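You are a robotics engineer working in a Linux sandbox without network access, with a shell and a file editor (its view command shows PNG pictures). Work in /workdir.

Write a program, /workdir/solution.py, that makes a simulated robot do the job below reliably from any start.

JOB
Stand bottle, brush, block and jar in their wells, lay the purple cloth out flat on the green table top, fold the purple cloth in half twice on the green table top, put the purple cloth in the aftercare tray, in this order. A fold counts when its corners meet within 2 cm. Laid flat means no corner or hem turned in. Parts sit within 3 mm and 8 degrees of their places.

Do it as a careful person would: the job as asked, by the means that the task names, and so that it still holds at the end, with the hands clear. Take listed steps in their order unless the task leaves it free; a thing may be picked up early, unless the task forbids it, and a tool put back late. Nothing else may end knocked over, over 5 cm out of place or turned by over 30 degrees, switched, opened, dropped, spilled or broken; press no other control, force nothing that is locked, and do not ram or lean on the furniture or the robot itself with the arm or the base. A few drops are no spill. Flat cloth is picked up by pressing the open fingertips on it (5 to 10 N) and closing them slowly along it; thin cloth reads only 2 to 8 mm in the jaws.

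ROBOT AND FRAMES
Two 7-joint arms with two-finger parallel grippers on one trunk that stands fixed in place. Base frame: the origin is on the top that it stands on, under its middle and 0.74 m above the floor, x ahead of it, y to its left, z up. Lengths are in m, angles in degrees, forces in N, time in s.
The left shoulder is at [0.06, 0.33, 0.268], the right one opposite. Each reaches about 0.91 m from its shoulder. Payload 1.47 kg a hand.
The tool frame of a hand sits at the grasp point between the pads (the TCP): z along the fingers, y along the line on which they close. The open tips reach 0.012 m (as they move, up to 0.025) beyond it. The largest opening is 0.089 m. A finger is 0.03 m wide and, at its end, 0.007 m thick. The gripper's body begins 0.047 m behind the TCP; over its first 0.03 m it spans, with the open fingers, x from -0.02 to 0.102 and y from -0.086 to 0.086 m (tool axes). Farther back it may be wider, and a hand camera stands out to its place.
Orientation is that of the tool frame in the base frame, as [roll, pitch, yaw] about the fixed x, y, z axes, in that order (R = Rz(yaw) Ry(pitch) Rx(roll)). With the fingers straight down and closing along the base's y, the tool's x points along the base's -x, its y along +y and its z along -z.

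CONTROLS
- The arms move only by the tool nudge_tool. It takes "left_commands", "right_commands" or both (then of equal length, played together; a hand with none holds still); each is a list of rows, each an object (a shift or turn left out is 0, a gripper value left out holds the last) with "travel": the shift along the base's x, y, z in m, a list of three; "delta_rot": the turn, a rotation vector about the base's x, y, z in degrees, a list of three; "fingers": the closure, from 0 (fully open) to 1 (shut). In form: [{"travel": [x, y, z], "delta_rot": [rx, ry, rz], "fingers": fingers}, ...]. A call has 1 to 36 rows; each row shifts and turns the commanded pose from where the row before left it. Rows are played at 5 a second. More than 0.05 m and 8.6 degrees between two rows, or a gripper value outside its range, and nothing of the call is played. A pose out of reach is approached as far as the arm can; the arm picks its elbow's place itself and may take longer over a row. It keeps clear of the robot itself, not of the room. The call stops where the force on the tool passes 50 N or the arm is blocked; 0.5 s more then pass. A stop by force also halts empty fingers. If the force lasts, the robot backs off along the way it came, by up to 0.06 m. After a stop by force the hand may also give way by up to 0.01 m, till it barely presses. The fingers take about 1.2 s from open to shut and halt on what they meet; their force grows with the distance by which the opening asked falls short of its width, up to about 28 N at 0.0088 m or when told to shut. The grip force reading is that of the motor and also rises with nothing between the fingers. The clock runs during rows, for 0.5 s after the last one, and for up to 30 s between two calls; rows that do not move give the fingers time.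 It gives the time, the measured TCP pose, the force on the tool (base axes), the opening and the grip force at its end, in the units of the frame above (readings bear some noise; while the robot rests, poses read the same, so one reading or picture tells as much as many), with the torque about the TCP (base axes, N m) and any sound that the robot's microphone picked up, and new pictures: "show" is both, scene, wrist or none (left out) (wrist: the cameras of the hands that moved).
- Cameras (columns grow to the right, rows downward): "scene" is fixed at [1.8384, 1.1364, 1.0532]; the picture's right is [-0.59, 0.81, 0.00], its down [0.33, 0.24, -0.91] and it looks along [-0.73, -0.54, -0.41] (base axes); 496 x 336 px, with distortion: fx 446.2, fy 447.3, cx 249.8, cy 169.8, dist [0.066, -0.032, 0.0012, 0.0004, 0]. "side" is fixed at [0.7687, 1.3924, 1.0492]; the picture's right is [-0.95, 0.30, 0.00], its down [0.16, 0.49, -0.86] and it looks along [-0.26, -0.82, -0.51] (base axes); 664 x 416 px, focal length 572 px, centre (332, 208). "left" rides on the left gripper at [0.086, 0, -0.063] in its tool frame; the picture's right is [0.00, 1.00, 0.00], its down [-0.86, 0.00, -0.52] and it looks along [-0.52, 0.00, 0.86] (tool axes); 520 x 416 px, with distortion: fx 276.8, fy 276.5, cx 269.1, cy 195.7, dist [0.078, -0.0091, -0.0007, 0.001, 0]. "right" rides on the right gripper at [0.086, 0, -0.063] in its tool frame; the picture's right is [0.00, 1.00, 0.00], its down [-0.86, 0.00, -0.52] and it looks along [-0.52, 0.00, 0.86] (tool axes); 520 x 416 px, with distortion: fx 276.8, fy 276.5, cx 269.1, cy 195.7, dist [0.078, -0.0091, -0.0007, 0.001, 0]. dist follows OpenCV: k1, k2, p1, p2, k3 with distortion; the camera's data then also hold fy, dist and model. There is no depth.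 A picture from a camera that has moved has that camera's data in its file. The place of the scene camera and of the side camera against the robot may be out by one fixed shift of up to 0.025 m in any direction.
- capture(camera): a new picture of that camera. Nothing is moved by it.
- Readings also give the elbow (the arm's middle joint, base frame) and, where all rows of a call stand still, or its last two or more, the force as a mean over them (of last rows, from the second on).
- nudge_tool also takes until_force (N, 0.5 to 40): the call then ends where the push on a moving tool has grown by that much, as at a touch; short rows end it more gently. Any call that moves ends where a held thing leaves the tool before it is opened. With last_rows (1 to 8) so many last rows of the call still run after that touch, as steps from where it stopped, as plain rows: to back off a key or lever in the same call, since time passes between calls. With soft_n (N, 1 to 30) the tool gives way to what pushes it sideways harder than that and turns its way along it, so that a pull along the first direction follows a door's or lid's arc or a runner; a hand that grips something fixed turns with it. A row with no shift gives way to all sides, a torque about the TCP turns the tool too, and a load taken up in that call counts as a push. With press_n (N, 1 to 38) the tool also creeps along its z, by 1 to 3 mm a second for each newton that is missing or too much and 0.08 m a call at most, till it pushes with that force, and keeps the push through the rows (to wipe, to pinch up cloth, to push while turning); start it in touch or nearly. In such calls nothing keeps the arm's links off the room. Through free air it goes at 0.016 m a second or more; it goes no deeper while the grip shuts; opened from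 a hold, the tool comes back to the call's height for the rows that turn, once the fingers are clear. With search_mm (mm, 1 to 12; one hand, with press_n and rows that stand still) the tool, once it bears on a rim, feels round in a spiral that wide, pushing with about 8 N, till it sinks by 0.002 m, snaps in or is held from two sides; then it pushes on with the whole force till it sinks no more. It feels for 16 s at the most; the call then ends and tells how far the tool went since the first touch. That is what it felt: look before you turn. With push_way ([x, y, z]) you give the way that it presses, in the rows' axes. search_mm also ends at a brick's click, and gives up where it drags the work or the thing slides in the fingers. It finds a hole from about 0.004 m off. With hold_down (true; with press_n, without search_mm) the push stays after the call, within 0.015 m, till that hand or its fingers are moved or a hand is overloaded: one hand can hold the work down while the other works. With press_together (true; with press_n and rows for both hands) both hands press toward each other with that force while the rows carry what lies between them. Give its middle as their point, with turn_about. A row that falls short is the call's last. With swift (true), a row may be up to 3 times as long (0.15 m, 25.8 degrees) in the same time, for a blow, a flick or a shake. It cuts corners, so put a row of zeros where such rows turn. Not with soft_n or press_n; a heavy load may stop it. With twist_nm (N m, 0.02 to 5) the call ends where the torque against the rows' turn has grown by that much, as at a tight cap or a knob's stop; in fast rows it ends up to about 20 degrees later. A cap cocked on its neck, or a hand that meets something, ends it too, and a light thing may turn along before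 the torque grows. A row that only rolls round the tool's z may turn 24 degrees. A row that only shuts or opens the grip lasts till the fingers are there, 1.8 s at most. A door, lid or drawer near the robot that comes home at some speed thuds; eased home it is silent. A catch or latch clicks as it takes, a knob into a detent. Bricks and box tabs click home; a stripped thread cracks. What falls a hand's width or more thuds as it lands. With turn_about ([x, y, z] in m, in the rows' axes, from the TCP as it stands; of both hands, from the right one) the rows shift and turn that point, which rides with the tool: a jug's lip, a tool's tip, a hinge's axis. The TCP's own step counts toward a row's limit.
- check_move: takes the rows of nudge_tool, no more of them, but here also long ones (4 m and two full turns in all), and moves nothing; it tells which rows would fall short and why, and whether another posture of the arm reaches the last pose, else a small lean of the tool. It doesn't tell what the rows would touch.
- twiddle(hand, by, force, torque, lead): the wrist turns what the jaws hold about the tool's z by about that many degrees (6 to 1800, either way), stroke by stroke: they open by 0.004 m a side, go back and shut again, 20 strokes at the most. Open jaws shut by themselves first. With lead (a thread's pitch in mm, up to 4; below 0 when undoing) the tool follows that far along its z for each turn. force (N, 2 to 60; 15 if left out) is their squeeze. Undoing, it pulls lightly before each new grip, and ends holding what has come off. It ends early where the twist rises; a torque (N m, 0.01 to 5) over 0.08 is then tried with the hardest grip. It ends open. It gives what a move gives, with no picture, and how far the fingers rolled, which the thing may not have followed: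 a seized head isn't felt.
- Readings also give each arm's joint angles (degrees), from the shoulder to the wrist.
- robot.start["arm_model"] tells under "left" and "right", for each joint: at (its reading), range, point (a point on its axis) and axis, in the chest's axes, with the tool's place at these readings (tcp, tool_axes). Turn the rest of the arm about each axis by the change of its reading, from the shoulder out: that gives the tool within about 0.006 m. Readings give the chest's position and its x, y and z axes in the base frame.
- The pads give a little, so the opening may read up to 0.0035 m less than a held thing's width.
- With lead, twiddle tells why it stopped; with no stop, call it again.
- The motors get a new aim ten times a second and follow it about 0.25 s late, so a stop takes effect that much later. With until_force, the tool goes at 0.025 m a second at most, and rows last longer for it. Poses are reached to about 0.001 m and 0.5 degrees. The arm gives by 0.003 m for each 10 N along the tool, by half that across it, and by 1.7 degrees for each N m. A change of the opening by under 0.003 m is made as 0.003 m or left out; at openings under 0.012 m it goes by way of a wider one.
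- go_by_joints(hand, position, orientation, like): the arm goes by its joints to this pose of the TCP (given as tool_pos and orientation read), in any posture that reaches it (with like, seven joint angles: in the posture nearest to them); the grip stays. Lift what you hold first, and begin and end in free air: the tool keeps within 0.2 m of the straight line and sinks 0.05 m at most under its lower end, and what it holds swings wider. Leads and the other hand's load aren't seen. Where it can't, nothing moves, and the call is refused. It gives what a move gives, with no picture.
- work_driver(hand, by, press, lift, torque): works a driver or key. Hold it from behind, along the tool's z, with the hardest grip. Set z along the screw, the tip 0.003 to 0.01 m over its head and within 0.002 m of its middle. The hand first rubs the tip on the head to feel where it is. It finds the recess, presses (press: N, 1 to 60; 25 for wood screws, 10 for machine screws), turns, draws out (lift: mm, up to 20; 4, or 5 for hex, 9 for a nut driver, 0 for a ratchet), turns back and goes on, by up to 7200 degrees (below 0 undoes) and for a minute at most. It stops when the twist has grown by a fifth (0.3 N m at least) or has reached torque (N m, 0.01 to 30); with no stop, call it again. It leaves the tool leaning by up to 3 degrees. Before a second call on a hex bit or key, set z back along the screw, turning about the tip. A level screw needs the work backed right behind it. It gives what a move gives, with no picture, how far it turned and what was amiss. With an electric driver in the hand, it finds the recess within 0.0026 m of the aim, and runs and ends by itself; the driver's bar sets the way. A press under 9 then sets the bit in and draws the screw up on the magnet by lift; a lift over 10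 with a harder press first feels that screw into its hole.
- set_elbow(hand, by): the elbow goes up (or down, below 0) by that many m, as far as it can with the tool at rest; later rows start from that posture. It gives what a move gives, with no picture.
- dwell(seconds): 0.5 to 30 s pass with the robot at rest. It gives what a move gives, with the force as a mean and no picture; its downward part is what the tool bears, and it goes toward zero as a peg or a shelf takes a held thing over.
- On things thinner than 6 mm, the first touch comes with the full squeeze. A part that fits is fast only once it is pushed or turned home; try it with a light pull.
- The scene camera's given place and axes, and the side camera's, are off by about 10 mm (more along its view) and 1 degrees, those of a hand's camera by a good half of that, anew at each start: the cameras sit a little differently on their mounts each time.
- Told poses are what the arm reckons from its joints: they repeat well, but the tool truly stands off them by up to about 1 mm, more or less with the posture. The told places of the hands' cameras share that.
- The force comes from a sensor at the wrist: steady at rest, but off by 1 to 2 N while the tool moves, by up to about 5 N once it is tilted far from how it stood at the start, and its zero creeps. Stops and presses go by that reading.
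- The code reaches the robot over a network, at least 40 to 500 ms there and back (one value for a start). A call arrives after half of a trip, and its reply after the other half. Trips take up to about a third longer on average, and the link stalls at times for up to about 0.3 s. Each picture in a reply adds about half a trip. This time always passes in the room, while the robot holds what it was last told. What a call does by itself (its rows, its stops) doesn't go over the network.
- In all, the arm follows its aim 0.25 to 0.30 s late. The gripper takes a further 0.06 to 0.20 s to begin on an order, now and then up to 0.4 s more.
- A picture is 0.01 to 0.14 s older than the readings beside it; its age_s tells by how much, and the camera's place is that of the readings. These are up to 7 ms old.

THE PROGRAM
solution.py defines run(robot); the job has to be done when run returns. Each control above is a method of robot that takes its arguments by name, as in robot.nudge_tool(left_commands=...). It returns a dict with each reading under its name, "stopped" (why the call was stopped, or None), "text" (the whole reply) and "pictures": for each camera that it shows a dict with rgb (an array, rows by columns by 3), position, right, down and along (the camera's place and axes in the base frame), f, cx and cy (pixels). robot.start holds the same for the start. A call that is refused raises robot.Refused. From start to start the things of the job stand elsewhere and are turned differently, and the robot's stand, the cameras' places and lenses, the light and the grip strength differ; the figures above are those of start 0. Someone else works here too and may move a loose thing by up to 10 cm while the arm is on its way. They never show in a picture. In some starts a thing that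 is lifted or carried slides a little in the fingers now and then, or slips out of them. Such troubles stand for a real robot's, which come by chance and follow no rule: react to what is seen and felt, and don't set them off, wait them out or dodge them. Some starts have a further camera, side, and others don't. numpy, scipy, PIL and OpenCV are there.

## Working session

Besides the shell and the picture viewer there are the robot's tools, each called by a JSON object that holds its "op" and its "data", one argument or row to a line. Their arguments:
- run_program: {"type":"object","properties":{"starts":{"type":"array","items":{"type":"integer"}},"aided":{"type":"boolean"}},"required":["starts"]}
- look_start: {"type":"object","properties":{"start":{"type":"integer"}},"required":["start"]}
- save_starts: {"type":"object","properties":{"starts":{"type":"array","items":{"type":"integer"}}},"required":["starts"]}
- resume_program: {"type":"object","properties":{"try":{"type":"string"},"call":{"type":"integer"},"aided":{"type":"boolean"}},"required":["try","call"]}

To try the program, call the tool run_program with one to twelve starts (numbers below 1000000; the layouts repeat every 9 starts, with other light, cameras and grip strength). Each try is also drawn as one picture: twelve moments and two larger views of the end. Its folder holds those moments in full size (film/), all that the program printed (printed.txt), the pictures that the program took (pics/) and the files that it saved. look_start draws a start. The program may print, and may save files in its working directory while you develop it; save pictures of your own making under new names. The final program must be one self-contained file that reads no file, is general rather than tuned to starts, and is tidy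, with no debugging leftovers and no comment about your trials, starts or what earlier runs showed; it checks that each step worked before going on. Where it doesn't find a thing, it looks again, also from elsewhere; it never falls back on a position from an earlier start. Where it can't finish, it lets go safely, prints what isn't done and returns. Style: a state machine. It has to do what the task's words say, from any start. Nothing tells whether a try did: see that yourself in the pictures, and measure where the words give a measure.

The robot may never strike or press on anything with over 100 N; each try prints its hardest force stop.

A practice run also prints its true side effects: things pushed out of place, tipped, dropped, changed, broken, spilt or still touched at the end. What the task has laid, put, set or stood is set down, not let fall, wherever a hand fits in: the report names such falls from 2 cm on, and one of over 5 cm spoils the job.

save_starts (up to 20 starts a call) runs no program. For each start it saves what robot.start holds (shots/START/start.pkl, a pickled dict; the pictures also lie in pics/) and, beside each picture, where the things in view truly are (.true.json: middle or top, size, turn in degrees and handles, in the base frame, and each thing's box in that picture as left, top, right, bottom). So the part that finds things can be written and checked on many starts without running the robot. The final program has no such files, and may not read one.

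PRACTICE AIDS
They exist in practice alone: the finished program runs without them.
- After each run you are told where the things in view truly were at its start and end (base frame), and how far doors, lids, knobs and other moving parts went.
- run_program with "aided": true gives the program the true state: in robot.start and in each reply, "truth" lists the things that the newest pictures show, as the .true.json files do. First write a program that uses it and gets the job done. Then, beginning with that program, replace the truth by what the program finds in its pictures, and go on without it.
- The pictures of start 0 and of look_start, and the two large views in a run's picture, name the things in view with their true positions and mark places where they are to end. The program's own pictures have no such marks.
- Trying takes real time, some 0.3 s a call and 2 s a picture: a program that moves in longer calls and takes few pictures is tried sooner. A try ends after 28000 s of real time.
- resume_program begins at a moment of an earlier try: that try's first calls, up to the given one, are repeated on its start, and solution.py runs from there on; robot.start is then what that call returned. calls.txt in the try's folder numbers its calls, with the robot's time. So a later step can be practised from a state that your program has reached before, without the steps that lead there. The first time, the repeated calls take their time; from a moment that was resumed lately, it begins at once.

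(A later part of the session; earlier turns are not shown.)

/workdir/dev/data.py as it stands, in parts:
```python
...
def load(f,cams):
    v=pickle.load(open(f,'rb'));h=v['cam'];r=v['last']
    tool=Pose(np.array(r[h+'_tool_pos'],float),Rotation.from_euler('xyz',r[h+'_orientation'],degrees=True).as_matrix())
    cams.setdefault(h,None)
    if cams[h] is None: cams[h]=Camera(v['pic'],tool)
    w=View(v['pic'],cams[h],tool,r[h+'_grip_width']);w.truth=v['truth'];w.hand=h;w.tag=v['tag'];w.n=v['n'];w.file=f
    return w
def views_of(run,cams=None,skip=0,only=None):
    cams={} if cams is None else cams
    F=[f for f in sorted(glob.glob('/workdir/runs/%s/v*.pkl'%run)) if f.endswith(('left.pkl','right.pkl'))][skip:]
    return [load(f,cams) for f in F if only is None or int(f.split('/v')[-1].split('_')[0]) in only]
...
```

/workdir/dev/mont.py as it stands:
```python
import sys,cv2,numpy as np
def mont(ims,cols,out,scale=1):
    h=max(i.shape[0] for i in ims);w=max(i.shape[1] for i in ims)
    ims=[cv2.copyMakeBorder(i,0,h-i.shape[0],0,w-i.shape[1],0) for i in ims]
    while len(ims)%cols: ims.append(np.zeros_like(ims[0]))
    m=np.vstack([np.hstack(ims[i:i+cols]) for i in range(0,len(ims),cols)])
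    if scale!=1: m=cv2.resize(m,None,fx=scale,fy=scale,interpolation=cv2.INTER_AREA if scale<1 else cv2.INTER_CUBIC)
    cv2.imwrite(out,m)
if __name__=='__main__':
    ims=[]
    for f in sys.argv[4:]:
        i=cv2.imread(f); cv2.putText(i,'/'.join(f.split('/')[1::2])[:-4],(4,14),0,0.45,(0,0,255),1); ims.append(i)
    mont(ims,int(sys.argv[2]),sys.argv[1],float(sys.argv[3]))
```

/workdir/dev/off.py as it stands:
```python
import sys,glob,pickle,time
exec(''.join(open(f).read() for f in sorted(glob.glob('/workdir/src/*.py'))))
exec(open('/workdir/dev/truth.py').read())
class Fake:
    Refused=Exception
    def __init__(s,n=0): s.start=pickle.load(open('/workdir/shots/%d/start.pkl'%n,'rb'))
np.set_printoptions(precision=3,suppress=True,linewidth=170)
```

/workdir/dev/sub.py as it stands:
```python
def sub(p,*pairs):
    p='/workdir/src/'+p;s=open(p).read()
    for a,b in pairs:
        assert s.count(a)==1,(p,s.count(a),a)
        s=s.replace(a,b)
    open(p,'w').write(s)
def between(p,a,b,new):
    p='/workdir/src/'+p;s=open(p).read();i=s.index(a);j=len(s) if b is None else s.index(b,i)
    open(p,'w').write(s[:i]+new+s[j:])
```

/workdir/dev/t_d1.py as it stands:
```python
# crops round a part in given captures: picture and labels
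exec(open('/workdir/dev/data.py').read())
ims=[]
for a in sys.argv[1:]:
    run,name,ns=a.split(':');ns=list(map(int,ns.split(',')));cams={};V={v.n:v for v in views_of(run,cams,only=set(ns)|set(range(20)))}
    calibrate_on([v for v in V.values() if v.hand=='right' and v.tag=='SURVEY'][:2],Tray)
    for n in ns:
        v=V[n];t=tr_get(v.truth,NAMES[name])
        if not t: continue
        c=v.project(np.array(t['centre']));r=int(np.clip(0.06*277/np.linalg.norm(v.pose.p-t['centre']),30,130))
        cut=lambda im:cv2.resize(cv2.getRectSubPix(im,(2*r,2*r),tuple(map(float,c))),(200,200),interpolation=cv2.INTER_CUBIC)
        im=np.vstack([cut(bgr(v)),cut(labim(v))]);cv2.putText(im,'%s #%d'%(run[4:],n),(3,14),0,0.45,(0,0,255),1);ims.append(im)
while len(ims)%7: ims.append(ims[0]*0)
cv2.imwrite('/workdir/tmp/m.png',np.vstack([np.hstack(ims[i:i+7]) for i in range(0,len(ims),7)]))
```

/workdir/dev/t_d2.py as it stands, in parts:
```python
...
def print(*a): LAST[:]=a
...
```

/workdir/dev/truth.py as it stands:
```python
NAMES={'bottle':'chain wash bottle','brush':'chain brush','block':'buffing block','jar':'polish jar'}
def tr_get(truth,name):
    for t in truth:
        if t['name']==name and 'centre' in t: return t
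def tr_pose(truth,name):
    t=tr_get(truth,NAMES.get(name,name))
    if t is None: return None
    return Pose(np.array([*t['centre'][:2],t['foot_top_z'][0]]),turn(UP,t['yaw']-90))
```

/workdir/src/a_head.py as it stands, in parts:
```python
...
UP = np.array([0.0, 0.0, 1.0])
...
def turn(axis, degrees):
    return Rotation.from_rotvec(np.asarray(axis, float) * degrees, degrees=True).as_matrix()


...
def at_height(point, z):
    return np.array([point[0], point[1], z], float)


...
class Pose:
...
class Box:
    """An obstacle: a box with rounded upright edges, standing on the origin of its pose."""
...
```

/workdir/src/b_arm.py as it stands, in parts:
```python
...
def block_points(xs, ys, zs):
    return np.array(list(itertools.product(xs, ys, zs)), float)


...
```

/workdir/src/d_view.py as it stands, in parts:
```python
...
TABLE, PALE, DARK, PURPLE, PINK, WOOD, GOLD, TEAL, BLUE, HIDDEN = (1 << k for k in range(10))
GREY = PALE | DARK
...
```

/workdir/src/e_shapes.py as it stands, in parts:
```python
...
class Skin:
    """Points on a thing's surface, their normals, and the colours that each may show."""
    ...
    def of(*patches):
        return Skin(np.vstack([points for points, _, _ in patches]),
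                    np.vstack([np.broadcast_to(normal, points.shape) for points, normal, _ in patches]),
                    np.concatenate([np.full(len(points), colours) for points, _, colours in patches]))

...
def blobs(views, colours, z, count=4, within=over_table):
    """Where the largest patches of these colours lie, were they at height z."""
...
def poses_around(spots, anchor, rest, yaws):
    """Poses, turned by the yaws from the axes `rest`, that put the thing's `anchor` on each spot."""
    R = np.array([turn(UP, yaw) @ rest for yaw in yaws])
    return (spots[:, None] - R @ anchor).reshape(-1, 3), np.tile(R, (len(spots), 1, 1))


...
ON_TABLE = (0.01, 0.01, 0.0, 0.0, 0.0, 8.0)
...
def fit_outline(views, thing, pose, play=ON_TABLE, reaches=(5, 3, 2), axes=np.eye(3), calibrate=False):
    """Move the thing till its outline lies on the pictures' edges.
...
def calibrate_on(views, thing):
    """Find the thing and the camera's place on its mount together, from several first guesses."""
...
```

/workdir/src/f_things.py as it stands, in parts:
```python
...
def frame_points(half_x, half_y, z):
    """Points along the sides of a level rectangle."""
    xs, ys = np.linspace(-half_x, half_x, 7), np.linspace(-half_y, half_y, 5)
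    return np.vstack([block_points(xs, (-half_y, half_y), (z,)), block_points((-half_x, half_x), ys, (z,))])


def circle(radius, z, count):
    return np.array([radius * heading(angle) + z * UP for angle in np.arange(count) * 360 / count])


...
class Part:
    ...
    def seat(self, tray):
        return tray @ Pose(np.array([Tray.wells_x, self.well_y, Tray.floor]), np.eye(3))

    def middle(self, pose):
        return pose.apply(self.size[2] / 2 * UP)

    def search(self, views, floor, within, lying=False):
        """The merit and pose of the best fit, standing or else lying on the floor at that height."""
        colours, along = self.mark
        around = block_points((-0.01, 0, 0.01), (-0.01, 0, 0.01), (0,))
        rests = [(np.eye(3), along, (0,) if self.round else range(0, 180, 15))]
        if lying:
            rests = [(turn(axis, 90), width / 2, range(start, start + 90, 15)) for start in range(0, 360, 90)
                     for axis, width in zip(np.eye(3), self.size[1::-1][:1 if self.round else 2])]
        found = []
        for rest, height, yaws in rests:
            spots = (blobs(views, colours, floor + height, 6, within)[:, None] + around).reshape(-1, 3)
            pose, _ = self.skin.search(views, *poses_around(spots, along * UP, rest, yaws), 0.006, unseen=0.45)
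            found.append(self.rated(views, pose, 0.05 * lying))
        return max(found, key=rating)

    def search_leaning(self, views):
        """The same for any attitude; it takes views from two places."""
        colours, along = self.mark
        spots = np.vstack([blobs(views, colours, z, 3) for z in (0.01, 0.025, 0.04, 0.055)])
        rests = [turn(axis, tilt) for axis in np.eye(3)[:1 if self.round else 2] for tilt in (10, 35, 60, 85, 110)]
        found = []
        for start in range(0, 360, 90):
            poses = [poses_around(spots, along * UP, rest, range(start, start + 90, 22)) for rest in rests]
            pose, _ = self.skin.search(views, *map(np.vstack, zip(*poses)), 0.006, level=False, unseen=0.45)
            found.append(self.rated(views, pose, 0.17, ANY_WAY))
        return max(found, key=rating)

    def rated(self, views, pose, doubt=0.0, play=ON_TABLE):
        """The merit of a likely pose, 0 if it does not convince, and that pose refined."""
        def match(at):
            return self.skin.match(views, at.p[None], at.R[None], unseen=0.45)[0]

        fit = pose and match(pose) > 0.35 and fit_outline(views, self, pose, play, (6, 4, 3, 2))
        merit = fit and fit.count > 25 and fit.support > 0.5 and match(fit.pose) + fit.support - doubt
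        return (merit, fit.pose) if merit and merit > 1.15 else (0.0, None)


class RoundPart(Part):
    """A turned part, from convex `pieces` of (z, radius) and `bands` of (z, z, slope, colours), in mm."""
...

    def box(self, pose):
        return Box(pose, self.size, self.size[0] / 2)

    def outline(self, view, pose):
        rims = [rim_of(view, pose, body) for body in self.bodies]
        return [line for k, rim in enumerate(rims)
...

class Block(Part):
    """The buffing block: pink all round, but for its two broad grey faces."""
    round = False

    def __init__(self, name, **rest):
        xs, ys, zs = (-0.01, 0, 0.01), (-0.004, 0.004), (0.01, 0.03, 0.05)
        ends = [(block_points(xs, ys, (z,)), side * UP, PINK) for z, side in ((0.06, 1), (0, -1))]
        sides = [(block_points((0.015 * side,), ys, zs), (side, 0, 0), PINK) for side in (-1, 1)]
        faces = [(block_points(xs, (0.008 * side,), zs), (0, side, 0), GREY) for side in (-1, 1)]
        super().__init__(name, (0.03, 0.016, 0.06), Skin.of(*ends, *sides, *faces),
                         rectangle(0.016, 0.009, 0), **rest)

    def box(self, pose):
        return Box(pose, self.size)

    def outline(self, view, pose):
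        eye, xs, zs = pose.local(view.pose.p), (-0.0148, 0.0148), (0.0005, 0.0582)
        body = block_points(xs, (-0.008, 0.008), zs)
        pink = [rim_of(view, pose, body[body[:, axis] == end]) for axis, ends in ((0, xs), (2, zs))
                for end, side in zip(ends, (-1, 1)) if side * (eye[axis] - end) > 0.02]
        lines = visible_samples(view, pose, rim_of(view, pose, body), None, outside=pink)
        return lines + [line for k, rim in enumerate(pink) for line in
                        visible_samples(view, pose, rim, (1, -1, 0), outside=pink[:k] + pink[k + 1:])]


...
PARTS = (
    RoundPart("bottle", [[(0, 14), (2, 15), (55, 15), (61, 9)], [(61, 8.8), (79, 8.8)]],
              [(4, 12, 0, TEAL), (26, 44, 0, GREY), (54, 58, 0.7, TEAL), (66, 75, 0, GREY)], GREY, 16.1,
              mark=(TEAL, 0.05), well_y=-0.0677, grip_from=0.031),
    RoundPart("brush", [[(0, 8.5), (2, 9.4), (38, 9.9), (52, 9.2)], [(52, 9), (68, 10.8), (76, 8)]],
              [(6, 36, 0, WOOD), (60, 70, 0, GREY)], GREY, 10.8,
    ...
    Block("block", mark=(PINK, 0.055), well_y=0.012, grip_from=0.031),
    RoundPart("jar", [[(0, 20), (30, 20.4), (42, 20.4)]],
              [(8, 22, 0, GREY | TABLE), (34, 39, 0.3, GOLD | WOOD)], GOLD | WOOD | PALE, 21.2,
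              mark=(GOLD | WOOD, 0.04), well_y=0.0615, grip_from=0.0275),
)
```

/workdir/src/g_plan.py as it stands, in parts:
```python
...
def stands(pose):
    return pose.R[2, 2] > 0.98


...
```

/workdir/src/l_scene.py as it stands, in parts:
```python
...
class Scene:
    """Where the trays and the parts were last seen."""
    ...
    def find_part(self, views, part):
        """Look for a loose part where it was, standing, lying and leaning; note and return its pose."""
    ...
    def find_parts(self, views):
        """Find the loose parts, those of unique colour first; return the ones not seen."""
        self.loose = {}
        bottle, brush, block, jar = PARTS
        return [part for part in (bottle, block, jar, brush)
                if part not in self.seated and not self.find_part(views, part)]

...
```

```bash
cd /workdir && cat dev/data.py dev/build.py dev/prep.py dev/cl.py dev/g.sh dev/c.sh; ls runs/074_start46 | head -30
```

```text
exec(open('/workdir/dev/off.py').read())
sys.path.insert(0,'/workdir/dev')
from mont import mont
def load(f,cams):
    v=pickle.load(open(f,'rb'));h=v['cam'];r=v['last']
    tool=Pose(np.array(r[h+'_tool_pos'],float),Rotation.from_euler('xyz',r[h+'_orientation'],degrees=True).as_matrix())
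    cams.setdefault(h,None)
    if cams[h] is None: cams[h]=Camera(v['pic'],tool)
    w=View(v['pic'],cams[h],tool,r[h+'_grip_width']);w.truth=v['truth'];w.hand=h;w.tag=v['tag'];w.n=v['n'];w.file=f
    return w
def views_of(run,cams=None,skip=0,only=None):
    cams={} if cams is None else cams
    F=[f for f in sorted(glob.glob('/workdir/runs/%s/v*.pkl'%run)) if f.endswith(('left.pkl','right.pkl'))][skip:]
    return [load(f,cams) for f in F if only is None or int(f.split('/v')[-1].split('_')[0]) in only]
def labim(v):
    C={TABLE:(0,110,0),PALE:(230,230,230),DARK:(70,70,70),PURPLE:(200,0,160),PINK:(180,130,255),WOOD:(30,100,170),GOLD:(0,230,255),TEAL:(200,200,0),BLUE:(255,80,0),HIDDEN:(0,0,0)}
    im=np.zeros(v.rgb.shape,np.uint8)
    for k,c in C.items(): im[v.labels==k]=c
    return im
def bgr(v): return np.ascontiguousarray(v.rgb[...,::-1])
def draw(v,thing,pose,im=None,col=(0,0,255),S=1):
    if im is None: im=cv2.resize(bgr(v),None,fx=S,fy=S,interpolation=cv2.INTER_CUBIC)
    for pts,px,n,c in thing.outline(v,pose):
        for p in px: cv2.circle(im,tuple(((p+0.5)*S-0.5).round().astype(int)),0 if S<3 else 1,col,-1)
    return im
def perr(pose,truth,per=360): return np.r_[(pose.p-truth.p)[:2]*1000,wrap(bearing(pose.R[:,0])-bearing(truth.R[:,0]),per)].round(1)
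def calibrated(run,only=None,hand='right'):
    cams={}
    V=views_of(run,cams,only=only and set(only)|set(range(0,14)))
    S=[v for v in V if v.hand==hand and v.tag=='SURVEY'][:2]
    thing=Tray if hand=='right' else WoodenTray
    pose,m=thing.search(S);fit=fit_outline(S,thing,pose,reaches=(24,16,10,6,4,3,2),calibrate=True)
    return {v.n:v for v in V},fit
def draw_borne(v,thing,pose,im,S=2,reach=3):
    for pts,px,n,c in thing.outline(v,pose):
        off,st=find_edges(v,px,n,reach,c)
        for p,o,s in zip(px,off,st):
            col=(0,200,0) if abs(o)<1.2 and s>0.025 else (0,0,255) if s>0.025 else (255,0,0)
            cv2.circle(im,tuple(((p+0.5)*S-0.5).round().astype(int)),1,col,-1)
    return im
def big(v,S=2): return cv2.resize(bgr(v),None,fx=S,fy=S,interpolation=cv2.INTER_CUBIC)
def draw_patch(v,c,S=2,z=0.002):
    im=big(v,S)
    for p in v.project(c.outline+z*UP)[::2]: cv2.circle(im,tuple(((p+0.5)*S-0.5).round().astype(int)),1,(0,0,255),-1)
    for p in v.project(c.corners+z*UP): cv2.circle(im,tuple(((p+0.5)*S-0.5).round().astype(int)),6,(0,255,255),1)
    return im
def job_at(run,n=None,hand='right'):
    """A Job whose rig stands as at capture n of the run, with the true trays."""
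    F=sorted(glob.glob('/workdir/runs/%s/v*.pkl'%run))
    f=F[-1] if n is None else [f for f in F if int(f.split('/v')[-1].split('_')[0])==n][0]
    d=pickle.load(open(f,'rb'));j=Job(Fake(0));j.rig.reading=d['last'];j.rig.aim={h:j.rig.pose(h) for h in HANDS}
    for g in F[:F.index(f)+1]:
        T=pickle.load(open(g,'rb'))['truth'] or []
        j.scene.tray=tr_pose(T,'aftercare tray') or j.scene.tray
        for t in T:
            if 'tray' in t['name'] and t['name']!='aftercare tray' and 'centre' in t: j.scene.board=tr_pose(T,t['name'])
    j.scene.seated=set(PARTS);j.scene.edge=0.544
    j.view=load(f,{});j.cloth=Patch.seen_in(j.view)
    return j
import sys,glob
s=''.join(open(f).read() for f in sorted(glob.glob('/workdir/src/*.py')))
for f in sys.argv[1:]: s+='\n\n'+open(f).read()
open('/workdir/solution.py','w').write(s.rstrip()+'\n')
# prep.py RUN.. : what a resumed job needs (camera mounts, tints, trays) -> tmp/prep_START.pkl
exec(open('/workdir/dev/data.py').read())
for run in sys.argv[1:]:
    V=views_of(run,only=set(range(24)));out={}
    for hand,thing in (('left',WoodenTray),('right',Tray)):
        S=[v for v in V if v.hand==hand and v.tag=='SURVEY'][:2]
        p=calibrate_on(S,thing);out[hand]=(S[0].camera.mount,S[0].camera.tint,p.p,p.R,S[0].camera.seat.p,S[0].camera.seat.R)
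    pickle.dump(out,open('/workdir/tmp/prep_%s.pkl'%run.split('start')[1],'wb'))
# cl.py RUN... : rectified top views of every FIND_CLOTH capture
exec(open('/workdir/dev/data.py').read())
def top(v,x0=0.14,x1=0.58,y0=-0.36,y1=0.08,res=0.00115,z=0.002):
    xs=np.arange(x1,x0,-res);ys=np.arange(y1,y0,-res)
    P=np.stack(np.broadcast_arrays(xs[:,None],ys[None,:],z),-1);px=v.project(P).astype(np.float32)
    im=cv2.remap(bgr(v),px[...,0],px[...,1],cv2.INTER_CUBIC)
    c=v.truth and tr_get(v.truth,'purple cloth')
    if c:
        for p in c['own_corners']: cv2.circle(im,(int((y1-p[1])/res),int((x1-p[0])/res)),4,(0,255,255),1)
    return im
if __name__=='__main__':
    ims=[]
    for a in sys.argv[1:]:
        run,_,ns=a.partition(':');V,fit=calibrated(run)
        for n,v in V.items():
            if (str(n) in ns.split(',')) if ns else (v.tag=='FIND_CLOTH' and v.hand=='right'):
                im=top(v);cv2.putText(im,'%s #%d'%(run,n),(3,14),0,0.45,(0,0,0),1);ims.append(im)
    while len(ims)%4: ims.append(ims[0]*0)
    cv2.imwrite('/workdir/tmp/m.png',np.vstack([np.hstack(ims[i:i+4]) for i in range(0,len(ims),4)]))
#!/bin/bash
# g.sh RUN grep [width]
cd /workdir; for r in runs/$1_*; do echo "== $r"; grep -E "$2" $r/log.txt | sed 's/ q\[[^]]*\]//g' | cut -c1-${3:-150}; done
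#!/bin/bash
cd /workdir; dev/g.sh $1 '^> [A-Z_]+:|STATE (LAY|PULL|SHIFT|FOLD|DRAW|MAKE|STOW|CHECK_T|FINI)|Traceback|Error|REFUSED|^> (cloth|pair|pinched|scooped|TRUE cloth)' ${2:-190} | sed 's/np.float64//g; s/{.left.: array.*//'
calls.txt
film
film.png
log.txt
pics
printed.txt
solution.py
v002_left.pkl
v006_left.pkl
v008_right.pkl
v012_right.pkl
v017_right.pkl
v021_right.pkl
v024_right.pkl
v029_right.pkl
v034_right.pkl
v038_right.pkl
v041_right.pkl
v046_right.pkl
v053_right.pkl
v057_right.pkl
v060_right.pkl
v065_right.pkl
v067_right.pkl
v071_right.pkl
v074_right.pkl
v079_right.pkl
v081_right.pkl
v086_left.pkl
v088_left.pkl
```

```bash
cd /workdir && grep -n "capture right FIND_PARTS" runs/075_start2/log.txt | sed -n 1,60p | awk '{print $2}' | tr '\n' ' '; grep "capture right FIND_PARTS" runs/074_start47/log.txt | awk '{print $1}' | head -12 | tr '\n' ' '; grep "TRUE block" runs/075*/log.txt runs/074*/log.txt | cut -c1-140 | awk -F'|' '!s[$1]++'
```

```text
#34 #36 #48 #50 #63 #65 #98 #100 #139 #143 #145 #147 #149 #164 #166 #197 #201 #219 #64 #68 #70 #73 #75 #77 #79 #81 #83 #86 #88 #90 runs/075_start1/log.txt:> TRUE block [0.431, -0.131, 0.01] tilt 86 yaw 71.0 | err None None 2
runs/075_start2/log.txt:> TRUE block [0.353, -0.112, 0.03] tilt 0 yaw 113.0 | err [-2.8  8.6  0.9] 20 2
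runs/075_start2/log.txt:> TRUE block [0.353, -0.227, 0.008] tilt 90 yaw 91.0 | err None None 2
runs/075_start2/log.txt:> TRUE block err of held-seat (mm) [-0.4 -1.2  1.4]
runs/075_start3/log.txt:> TRUE block err of held-seat (mm) [-0.6 -0.4  0.2]
runs/075_start5/log.txt:> TRUE block err of held-seat (mm) [-0.3 -0.5 -0.8]
runs/074_start45/log.txt:> TRUE block err of held-seat (mm) [ 0.2 -1.1  0.3]
runs/074_start46/log.txt:> TRUE block err of held-seat (mm) [-0.  -0.5 -0.3]
runs/074_start48/log.txt:> TRUE block err of held-seat (mm) [ 0.6 -0.8  0.6]
runs/074_start49/log.txt:> TRUE block err of held-seat (mm) [-0.7  0.1  0.4]
runs/074_start50/log.txt:> TRUE block err of held-seat (mm) [ 0.1  0.3 -0. ]
runs/074_start51/log.txt:> TRUE block err of held-seat (mm) [ 0.6 -0.4  0. ]
runs/074_start52/log.txt:> TRUE block err of held-seat (mm) [ 1.  -0.5  0.5]
runs/074_start53/log.txt:> TRUE block err of held-seat (mm) [-0.6 -1.8 -0.1]
runs/074_start54/log.txt:> TRUE block err of held-seat (mm) [ 0.1 -0.5  0.3]
runs/074_start55/log.txt:> TRUE block err of held-seat (mm) [ 0.1 -0.3  0.1]
```

```bash
cd /workdir && python3 dev/t_d1.py 075_start2:block:139,143,145,147 074_start47:block:64,68,70,73,75 && echo ok
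```

```text
ok
```

View /workdir/tmp/m.png

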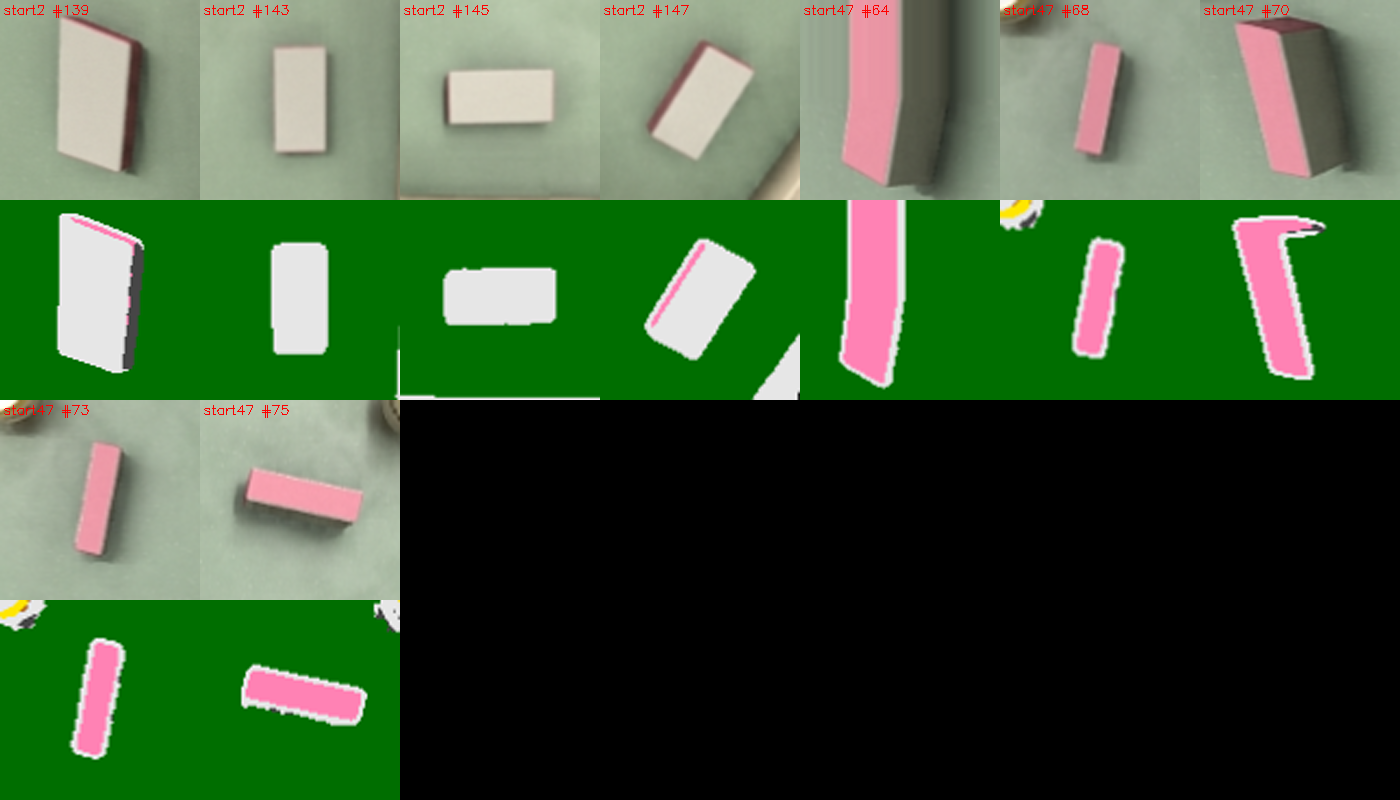

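```bash
cd /workdir && cat > tmp/e.py <<'EOF'
exec(open('/workdir/dev/sub.py').read())
between('f_things.py','    def search(self, views, floor, within, lying=False):','    def search_leaning','''    def rests(self, lying):
        """Ways to look for it: its axes, the headings to try, a colour, the point that shows it, a skin."""
        colours, along = self.mark
        if lying:
            return [(turn((1, 0, 0), 90), range(start, start + 90, 15), colours, along * UP, self.skin)
                    for start in range(0, 360, 90)]
        return [(np.eye(3), (0,) if self.round else range(0, 180, 15), colours, along * UP, self.skin)]

    def search(self, views, floor, within, lying=False):
        """The merit and pose of the best fit, standing or else lying on the floor at that height."""
        around = block_points((-0.01, 0, 0.01), (-0.01, 0, 0.01), (0,))
        found = []
        for rest, yaws, colours, anchor, skin in self.rests(lying):
            height = floor + ((anchor - self.corners) @ rest[2]).max()
            spots = (blobs(views, colours, height, 6, within)[:, None] + around).reshape(-1, 3)
            pose, _ = skin.search(views, *poses_around(spots, anchor, rest, yaws), 0.006, unseen=0.45)
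            found.append(self.rated(views, pose, 0.05 * lying, skin=skin))
        return max(found, key=rating)

''')
sub('f_things.py',
("def rated(self, views, pose, doubt=0.0, play=ON_TABLE):","def rated(self, views, pose, doubt=0.0, play=ON_TABLE, skin=None):"),
("return self.skin.match(views, at.p[None], at.R[None], unseen=0.45)[0]","return (skin or self.skin).match(views, at.p[None], at.R[None], unseen=0.45)[0]"),
("(0, side, 0), GREY) for side in (-1, 1)]","(0, side, 0), GREY | TABLE) for side in (-1, 1)]"),
('''    def box(self, pose):
        return Box(pose, self.size)

    def outline(self, view, pose):
        eye''','''    def rests(self, lying):
        if not lying:
            return super().rests(lying)
        face, round_it = (frame_points(0.015 + d, 0.03 + d, 0.008)[:, (0, 2, 1)] + 0.03 * UP for d in (-0.004, 0.006))
        flat = Skin.of((face, (0, 1, 0), PALE), (round_it, (0, 1, 0), TABLE | PINK | DARK))
        return [(turn((0, 1, 0), -90), range(0, 180, 15), PINK, np.array([0.015, 0, 0.03]), self.skin),
                (turn((1, 0, 0), 90), range(0, 180, 15), PALE | PINK, np.array([0, 0.008, 0.03]), flat),
                (turn((1, 0, 0), 90), range(0, 360, 15), PINK, np.array([0.015, 0, 0.03]), self.skin)]

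    def box(self, pose):
        return Box(pose, self.size)

    def outline(self, view, pose):
        eye'''))
EOF
python3 tmp/e.py && time python3 dev/t_d2.py odd 074_start47 075_start2 075_start1 075_start5
```

```text
74_start47 64 block [0.378, -0.165, 0.015] 90 | 1.53 1mm 89° 1s
75_start1 28 bottle [0.396, -0.373, 0.019] 90 | 1.46 1mm 89° 2s
75_start2 34 bottle [0.358, -0.327, 0.019] 90 | 1.61 1mm 89° 1s
75_start2 48 bottle [0.379, -0.198, 0.015] 90 | 1.60 1mm 89° 1s
75_start2 139 block [0.353, -0.227, 0.008] 90 | 1.79 1mm 89° 0s
75_start5 28 bottle [0.377, -0.203, 0.015] 90 | 1.40 0mm 89° 1s
75_start5 48 bottle [0.379, -0.042, 0.015] 90 | 1.56 0mm 89° 1s
75_start5 103 brush [0.291, -0.346, 0.036] 90 | 1.92 0mm 89° 0s
75_start5 136 brush [0.341, -0.119, 0.01] 89 | 1.68 1mm 89° 0s
75_start5 197 block [0.313, -0.332, 0.056] 0 | 1.69 0mm 0° 0s
real	0m13.843s
user	0m16.240s
sys	0m0.476s
```

```bash
cd /workdir && time python3 dev/t_d2.py plain 074 075 071 2>&1 | awk '{print $1,$2,$3,$8,$9,$10,$11,$12,$13,$14,$15,$16,$17,$18,$19,$20}' | head -80
```

```text
71_start39 79 jar | 1.81 0mm 0° 0s        
71_start42 65 block | 1.86 1mm 0° 0s        
71_start42 65 jar | 1.57 0mm 0° 0s        
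71_start44 16 bottle | 1.55 0mm 0° 0s        
71_start44 16 brush | 1.81 0mm 0° 0s        
71_start44 16 block | 1.79 0mm 0° 0s        
71_start44 16 jar | 1.52 0mm 0° 0s        
74_start47 64 jar | 1.57 1mm 0° 0s        
74_start50 69 block | 1.77 0mm 0° 0s        
74_start50 69 jar | 1.44 1mm 0° 1s        
74_start54 16 bottle | 1.56 0mm 0° 0s        
74_start54 16 brush | 1.68 0mm 0° 0s        
74_start54 16 block | 1.88 0mm 0° 0s        
74_start54 16 jar | 1.50 0mm 0° 0s        
74_start56 41 brush | 1.79 1mm 0° 0s        
74_start56 41 block | 1.73 1mm 0° 0s        
74_start56 41 jar | 1.70 0mm 0° 0s        
75_start0 26 brush | 1.84 0mm 0° 0s        
75_start0 26 block | 1.79 0mm 0° 0s        
75_start0 26 jar | 0.00 None 1s | 1.71 1mm 0° 0s    
75_start1 28 brush | 1.80 1mm 0° 0s        
75_start1 28 block | 1.47 0mm 0° 1s        
75_start1 28 jar | 1.36 43mm 48° 1s        
75_start2 34 brush | 1.81 0mm 0° 0s        
75_start2 34 block | 1.69 1mm 0° 0s        
75_start2 34 jar | 1.60 0mm 0° 0s        
75_start2 63 bottle | 1.58 1mm 0° 0s        
75_start2 98 brush | 1.86 0mm 0° 0s        
75_start2 164 block | 1.81 0mm 0° 0s        
75_start2 197 jar | 1.67 0mm 0° 0s        
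75_start3 34 brush | 1.79 0mm 0° 0s        
75_start3 34 block | 1.70 0mm 0° 0s        
75_start3 34 jar | 0.00 None 1s | 1.63 0mm 0° 0s    
75_start3 200 block | 1.68 0mm 0° 0s        
75_start4 32 brush | 1.86 1mm 0° 0s        
75_start4 32 block | 1.85 0mm 0° 0s        
75_start4 32 jar | 1.29 10mm 53° 1s        
75_start5 28 brush | 1.80 1mm 0° 0s        
75_start5 28 block | 1.72 0mm 0° 0s        
75_start5 28 jar | 1.24 29mm 22° 1s        
75_start5 65 bottle | 1.62 0mm 0° 0s        
75_start5 154 brush | 1.89 1mm 0° 0s        
75_start5 229 jar | 1.82 0mm 0° 0s        
real	0m47.058s
user	1m15.092s
sys	0m1.367s
```

```bash
cd /workdir && for s in 0:26 1:28 3:34 4:32 5:28; do grep -A14 "#${s#*:} capture" runs/075_start${s%:*}/log.txt | grep "capture right" | head -2 | awk '{printf "%s ",$1}'; echo; done; cat > dev/t_d3.py <<'EOF'
# match and support of a part at its true pose:  RUN:part:n,n
exec(open('/workdir/dev/data.py').read())
for a in sys.argv[1:]:
    run,name,ns=a.split(':');ns=list(map(int,ns.split(',')));cams={};V={v.n:v for v in views_of(run,cams,only=set(ns)|set(range(20)))}
    calibrate_on([v for v in V.values() if v.hand=='right' and v.tag=='SURVEY'][:2],Tray)
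    part=[p for p in PARTS if p.name==name][0];W=[V[n] for n in ns]
    t=tr_get(sum([v.truth for v in W],[]),NAMES[name]);pose=Pose(at_height(t['centre'],0),turn(UP,t['yaw']))
    for w in [[v] for v in W]+[W]:
        f=fit_outline(w,part,pose,reaches=(6,4,3,2))
        print(run,[v.n for v in w],'match %.2f'%part.skin.match(w,pose.p[None],pose.R[None],unseen=.45)[0],'support %.2f'%f.support,f.count,((f.pose.p-pose.p)*1000).round(1),'search',part.search(w,0,over_table)[0])
EOF
```

```text
#26 #28 
#28 #30 
#34 #36 
#32 #34 
#28 #30 
```

```bash
cd /workdir && python3 dev/t_d3.py 075_start0:jar:26,28 075_start1:jar:28,30 075_start3:jar:34,36 075_start4:jar:32,34 075_start5:jar:28,30 && python3 dev/t_d1.py 075_start0:jar:26,28 075_start1:jar:28,30 075_start3:jar:34,36 075_start4:jar:32,34 075_start5:jar:28,30
```

```text
075_start0 [26] match 0.45 support 0.00 0 [0. 0. 0.] search 0.0
075_start0 [28] match 0.52 support 1.00 40 [ 0.6 -0.4  0. ] search 0.0
075_start0 [26, 28] match 0.52 support 1.00 40 [ 0.6 -0.4  0. ] search 0.0
075_start1 [28] match 0.45 support 0.00 0 [0. 0. 0.] search 0.0
075_start1 [30] match 0.49 support 0.91 44 [-0.2  0.2  0. ] search 0.0
075_start1 [28, 30] match 0.49 support 0.91 44 [-0.2  0.2  0. ] search 1.2266960799658375
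075_start3 [34] match 0.45 support 0.00 0 [0. 0. 0.] search 0.0
075_start3 [36] match 0.46 support 0.98 42 [-0.1  0.5  0. ] search 0.0
075_start3 [34, 36] match 0.46 support 0.98 42 [-0.1  0.5  0. ] search 0.0
075_start4 [32] match 0.45 support 0.00 0 [0. 0. 0.] search 0.0
075_start4 [34] match 0.46 support 0.74 39 [ 0.6 -0.1  0. ] search 0.0
075_start4 [32, 34] match 0.46 support 0.74 39 [ 0.6 -0.1  0. ] search 0.0
075_start5 [28] match 0.45 support 0.00 0 [0. 0. 0.] search 0.0
075_start5 [30] match 0.55 support 0.83 41 [ 0.7 -0.1  0. ] search 0.0
075_start5 [28, 30] match 0.55 support 0.83 41 [ 0.7 -0.1  0. ] search 0.0
```

View /workdir/tmp/m.png

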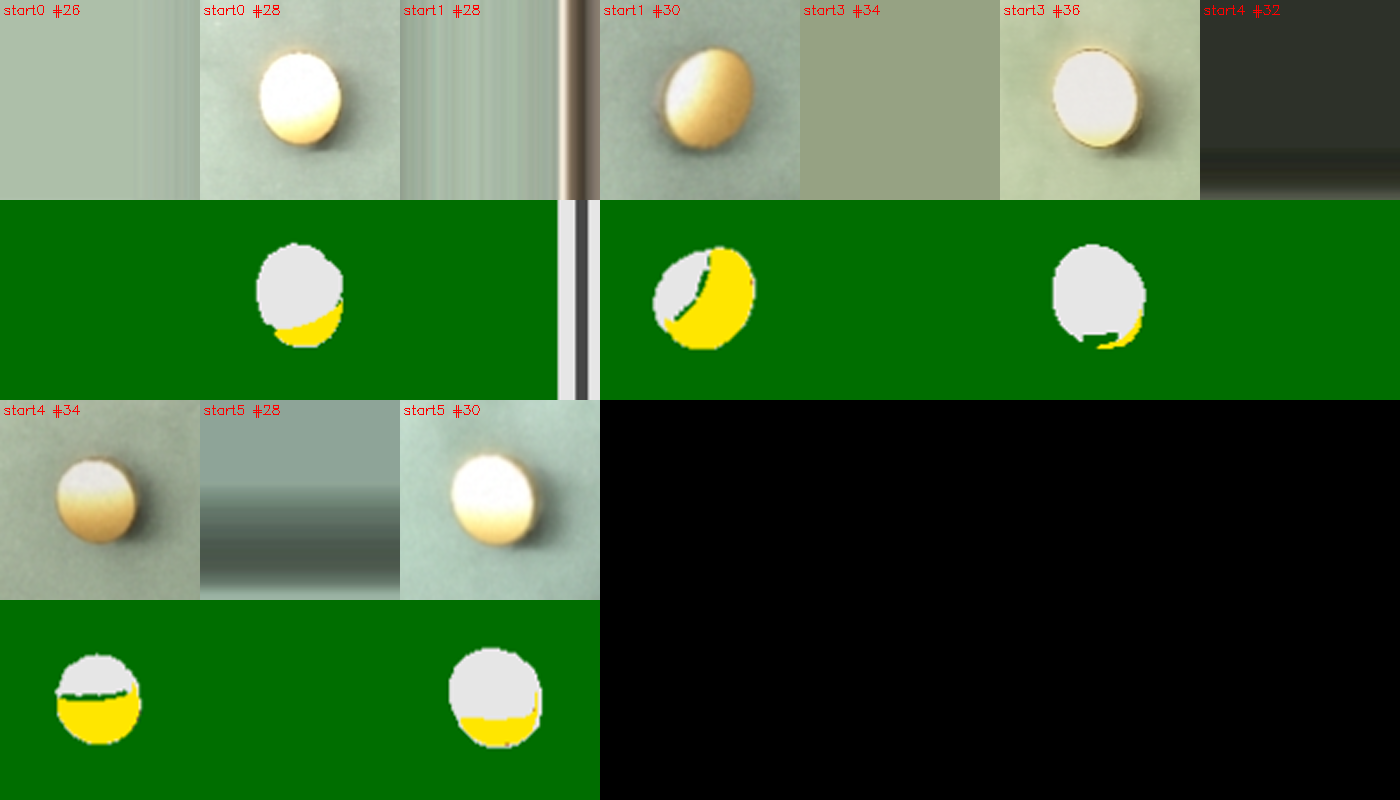

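```bash
cd /workdir && cat > tmp/e.py <<'EOF'
exec(open('/workdir/dev/sub.py').read())
sub('f_things.py',
('''class Block(Part):''','''class Jar(RoundPart):
    """Seen from straight above it is just its lid, which may be white with glare."""

    def rests(self, lying):
        radius, height, shine = self.size[0] / 2, self.size[2], GOLD | WOOD | PALE
        lid = Skin.of((circle(0.8 * radius, height, 12), UP, shine), (circle(1.4 * radius, height, 12), UP, TABLE))
        return super().rests(lying) + ([] if lying else [(np.eye(3), (0,), shine, height * UP, lid)])


class Block(Part):'''),
('''    RoundPart("jar", [[(0, 20), (30, 20.4), (42, 20.4)]],
              [(8, 22, 0, GREY | TABLE), (34, 39, 0.3, GOLD | WOOD)], GOLD | WOOD | PALE, 21.2,
              mark=''','''    Jar("jar", [[(0, 20), (30, 20.4), (42, 20.4)]],
        [(8, 22, 0, GREY | TABLE), (34, 39, 0.3, GOLD | WOOD)], GOLD | WOOD | PALE, 21.2,
        mark='''))
EOF
python3 tmp/e.py && time python3 dev/t_d2.py plain 075 074 | grep jar
```

```text
74_start47 64 jar [0.442, -0.112, 0.021] 0 | 1.74 1mm 0° 0s
74_start50 69 jar [0.464, -0.135, 0.021] 0 | 1.44 1mm 0° 1s
74_start54 16 jar [0.466, -0.193, 0.021] 0 | 1.55 8mm 0° 0s
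74_start56 41 jar [0.442, -0.112, 0.021] 0 | 1.70 0mm 0° 0s
75_start0 26 jar [0.466, -0.193, 0.021] 0 | 1.97 0mm 0° 0s
75_start1 28 jar [0.486, -0.286, 0.021] 0 | 1.88 0mm 0° 0s
75_start2 34 jar [0.442, -0.112, 0.021] 0 | 1.92 0mm 0° 0s
75_start2 197 jar [0.384, -0.234, 0.021] 0 | 1.81 0mm 0° 0s
75_start3 34 jar [0.481, -0.157, 0.021] 0 | 1.84 0mm 0° 0s
75_start4 32 jar [0.432, -0.148, 0.021] 0 | 1.85 1mm 0° 0s
75_start5 28 jar [0.464, -0.135, 0.021] 0 | 1.78 0mm 0° 0s
75_start5 229 jar [0.384, -0.194, 0.021] 0 | 1.87 0mm 0° 0s
real	0m34.982s
user	0m56.732s
sys	0m1.072s
```

```bash
cd /workdir && cat > tmp/e.py <<'EOF'
exec(open('/workdir/dev/sub.py').read())
sub('f_things.py',("found.append(self.rated(views, pose, 0.05 * lying, skin=skin))","found.append(self.rated(views, pose, 0.05 * lying + 0.25 * (skin is not self.skin), skin=skin))"))
EOF
python3 tmp/e.py; cat > dev/t_d4.py <<'EOF'
# replay find_part on survey and hover views against the truth
exec(open('/workdir/dev/data.py').read())
import builtins,re
LAST=[]
def print(*a): LAST[:]=a
for run in sorted(sum([glob.glob('/workdir/runs/'+a+'*') for a in sys.argv[1:]],[])):
    run=run.split('/')[-1];V=[v for v in views_of(run,only=set(range(80))) if v.hand=='right'];S=[v for v in V if v.tag=='SURVEY'][:2]
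    sc=Scene();sc.tray=calibrate_on(S,Tray)
    sc.board=tr_pose(pickle.load(open(sorted(glob.glob('/workdir/runs/%s/v*left.pkl'%run))[0],'rb'))['truth'],'wooden tray')
    T=S[0].truth+S[1].truth;miss=sc.find_parts(S);o=['miss %s'%[p.name for p in miss]]
    err=lambda p,r,T:'%.0f'%(1000*np.linalg.norm(p.middle(r)-tr_get(T,NAMES[p.name])['centre']))+('' if stands(r) else '!!') if r and tr_get(T,NAMES[p.name]) else 'none'
    o+=[err(p,sc.loose.get(p),T) for p in PARTS]+['|']
    for v in [v for v in V if v.tag=='REACH_PART']:
        p=next((p for p in PARTS if not(tr_get(v.truth,NAMES[p.name]) and np.linalg.norm(p.middle(p.seat(sc.tray))-tr_get(v.truth,NAMES[p.name])['centre'])<0.008) and p not in sc.seated and tr_get(v.truth,NAMES[p.name]) and np.linalg.norm(v.tool.p[:2]-tr_get(v.truth,NAMES[p.name])['centre'][:2])<0.025),None)
        if p:
            r=sc.find_part([v],p);o.append('%s %.2f %s'%(p.name[:2],LAST[2],err(p,r,v.truth)));sc.loose.pop(p,None);sc.seated.add(p)
    builtins.print(run,*o)
EOF
time python3 dev/t_d4.py 074 071
```

```text
071_start36 miss [] 1 0 1 1 | bo 1.75 1 br 1.98 1 bl 1.85 0 ja 1.94 1
071_start37 miss [] 1 1 1 1 | bo 1.73 1 br 1.99 2 bl 1.99 1 ja 1.96 1
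071_start38 miss [] 1 0 1 1 | bo 1.82 1 br 1.88 1 bl 1.94 0 ja 1.96 0
071_start39 miss [] 1 1 1 0 | bo 1.85 1 br 1.94 1 bl 1.85 1 ja 1.94 0
071_start40 miss [] 1 1 0 1 | bo 1.75 2 br 1.98 1 bl 1.97 0 ja 1.91 1
071_start41 miss ['block'] 1 1 none 1 | bo 1.87 2 br 1.93 2 bl 1.88 1 ja 1.95 1
071_start42 miss [] 1 1 1 0 | bo 1.80 1 br 1.96 1 bl 1.86 0
071_start43 miss [] 1 1 0 3!! | bo 1.83 1 br 1.85 1 bl 1.86 1 ja 1.87 0
071_start44 miss ['block'] 1 0 none 1 | bo 1.61 1 bl 1.80 1 ja 1.91 0
074_start45 miss [] 1 1 1 0 | bo 1.78 1 br 1.91 1 bl 1.92 1 ja 1.95 1
074_start46 miss [] 1 1 0 0 | bo 1.80 1 br 2.00 2 bl 1.97 0 ja 1.96 1
074_start47 miss [] 1 1 1 1 | bo 1.75 1 br 1.92 2 bl 1.96 0
074_start48 miss [] 2 2 1 1 | bo 1.79 2 br 1.90 3 bl 1.96 1 ja 1.84 2
074_start49 miss [] 2 1 1 1 | bo 1.84 3 br 1.97 1 bl 1.97 1 ja 1.97 1
074_start50 miss ['block'] 1 0 none 9!! | bo 1.80 1 br 1.93 2 bl 1.75 0
074_start51 miss [] 1 2 1 1 | bo 1.84 1 br 1.97 2 bl 1.82 1 ja 1.95 0
074_start52 miss [] 1 1 0 1 | bo 1.83 1 br 1.87 1 bl 1.93 0 ja 1.92 1
074_start53 miss [] 1 1 1 1 | bo 1.89 1 br 1.96 1 bl 1.92 1 ja 1.97 0
074_start54 miss ['block'] 1 1 none 1 | bo 1.80 1 br 1.90 1 bl 1.75 1 ja 1.95 1
074_start55 miss [] 1 1 1 0 | bo 1.77 1 br 1.92 2 bl 1.95 1 ja 1.91 2
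074_start56 miss [] 1 0 1 1 | bo 1.79 1
real	1m10.438s
user	1m33.111s
sys	0m1.756s
```

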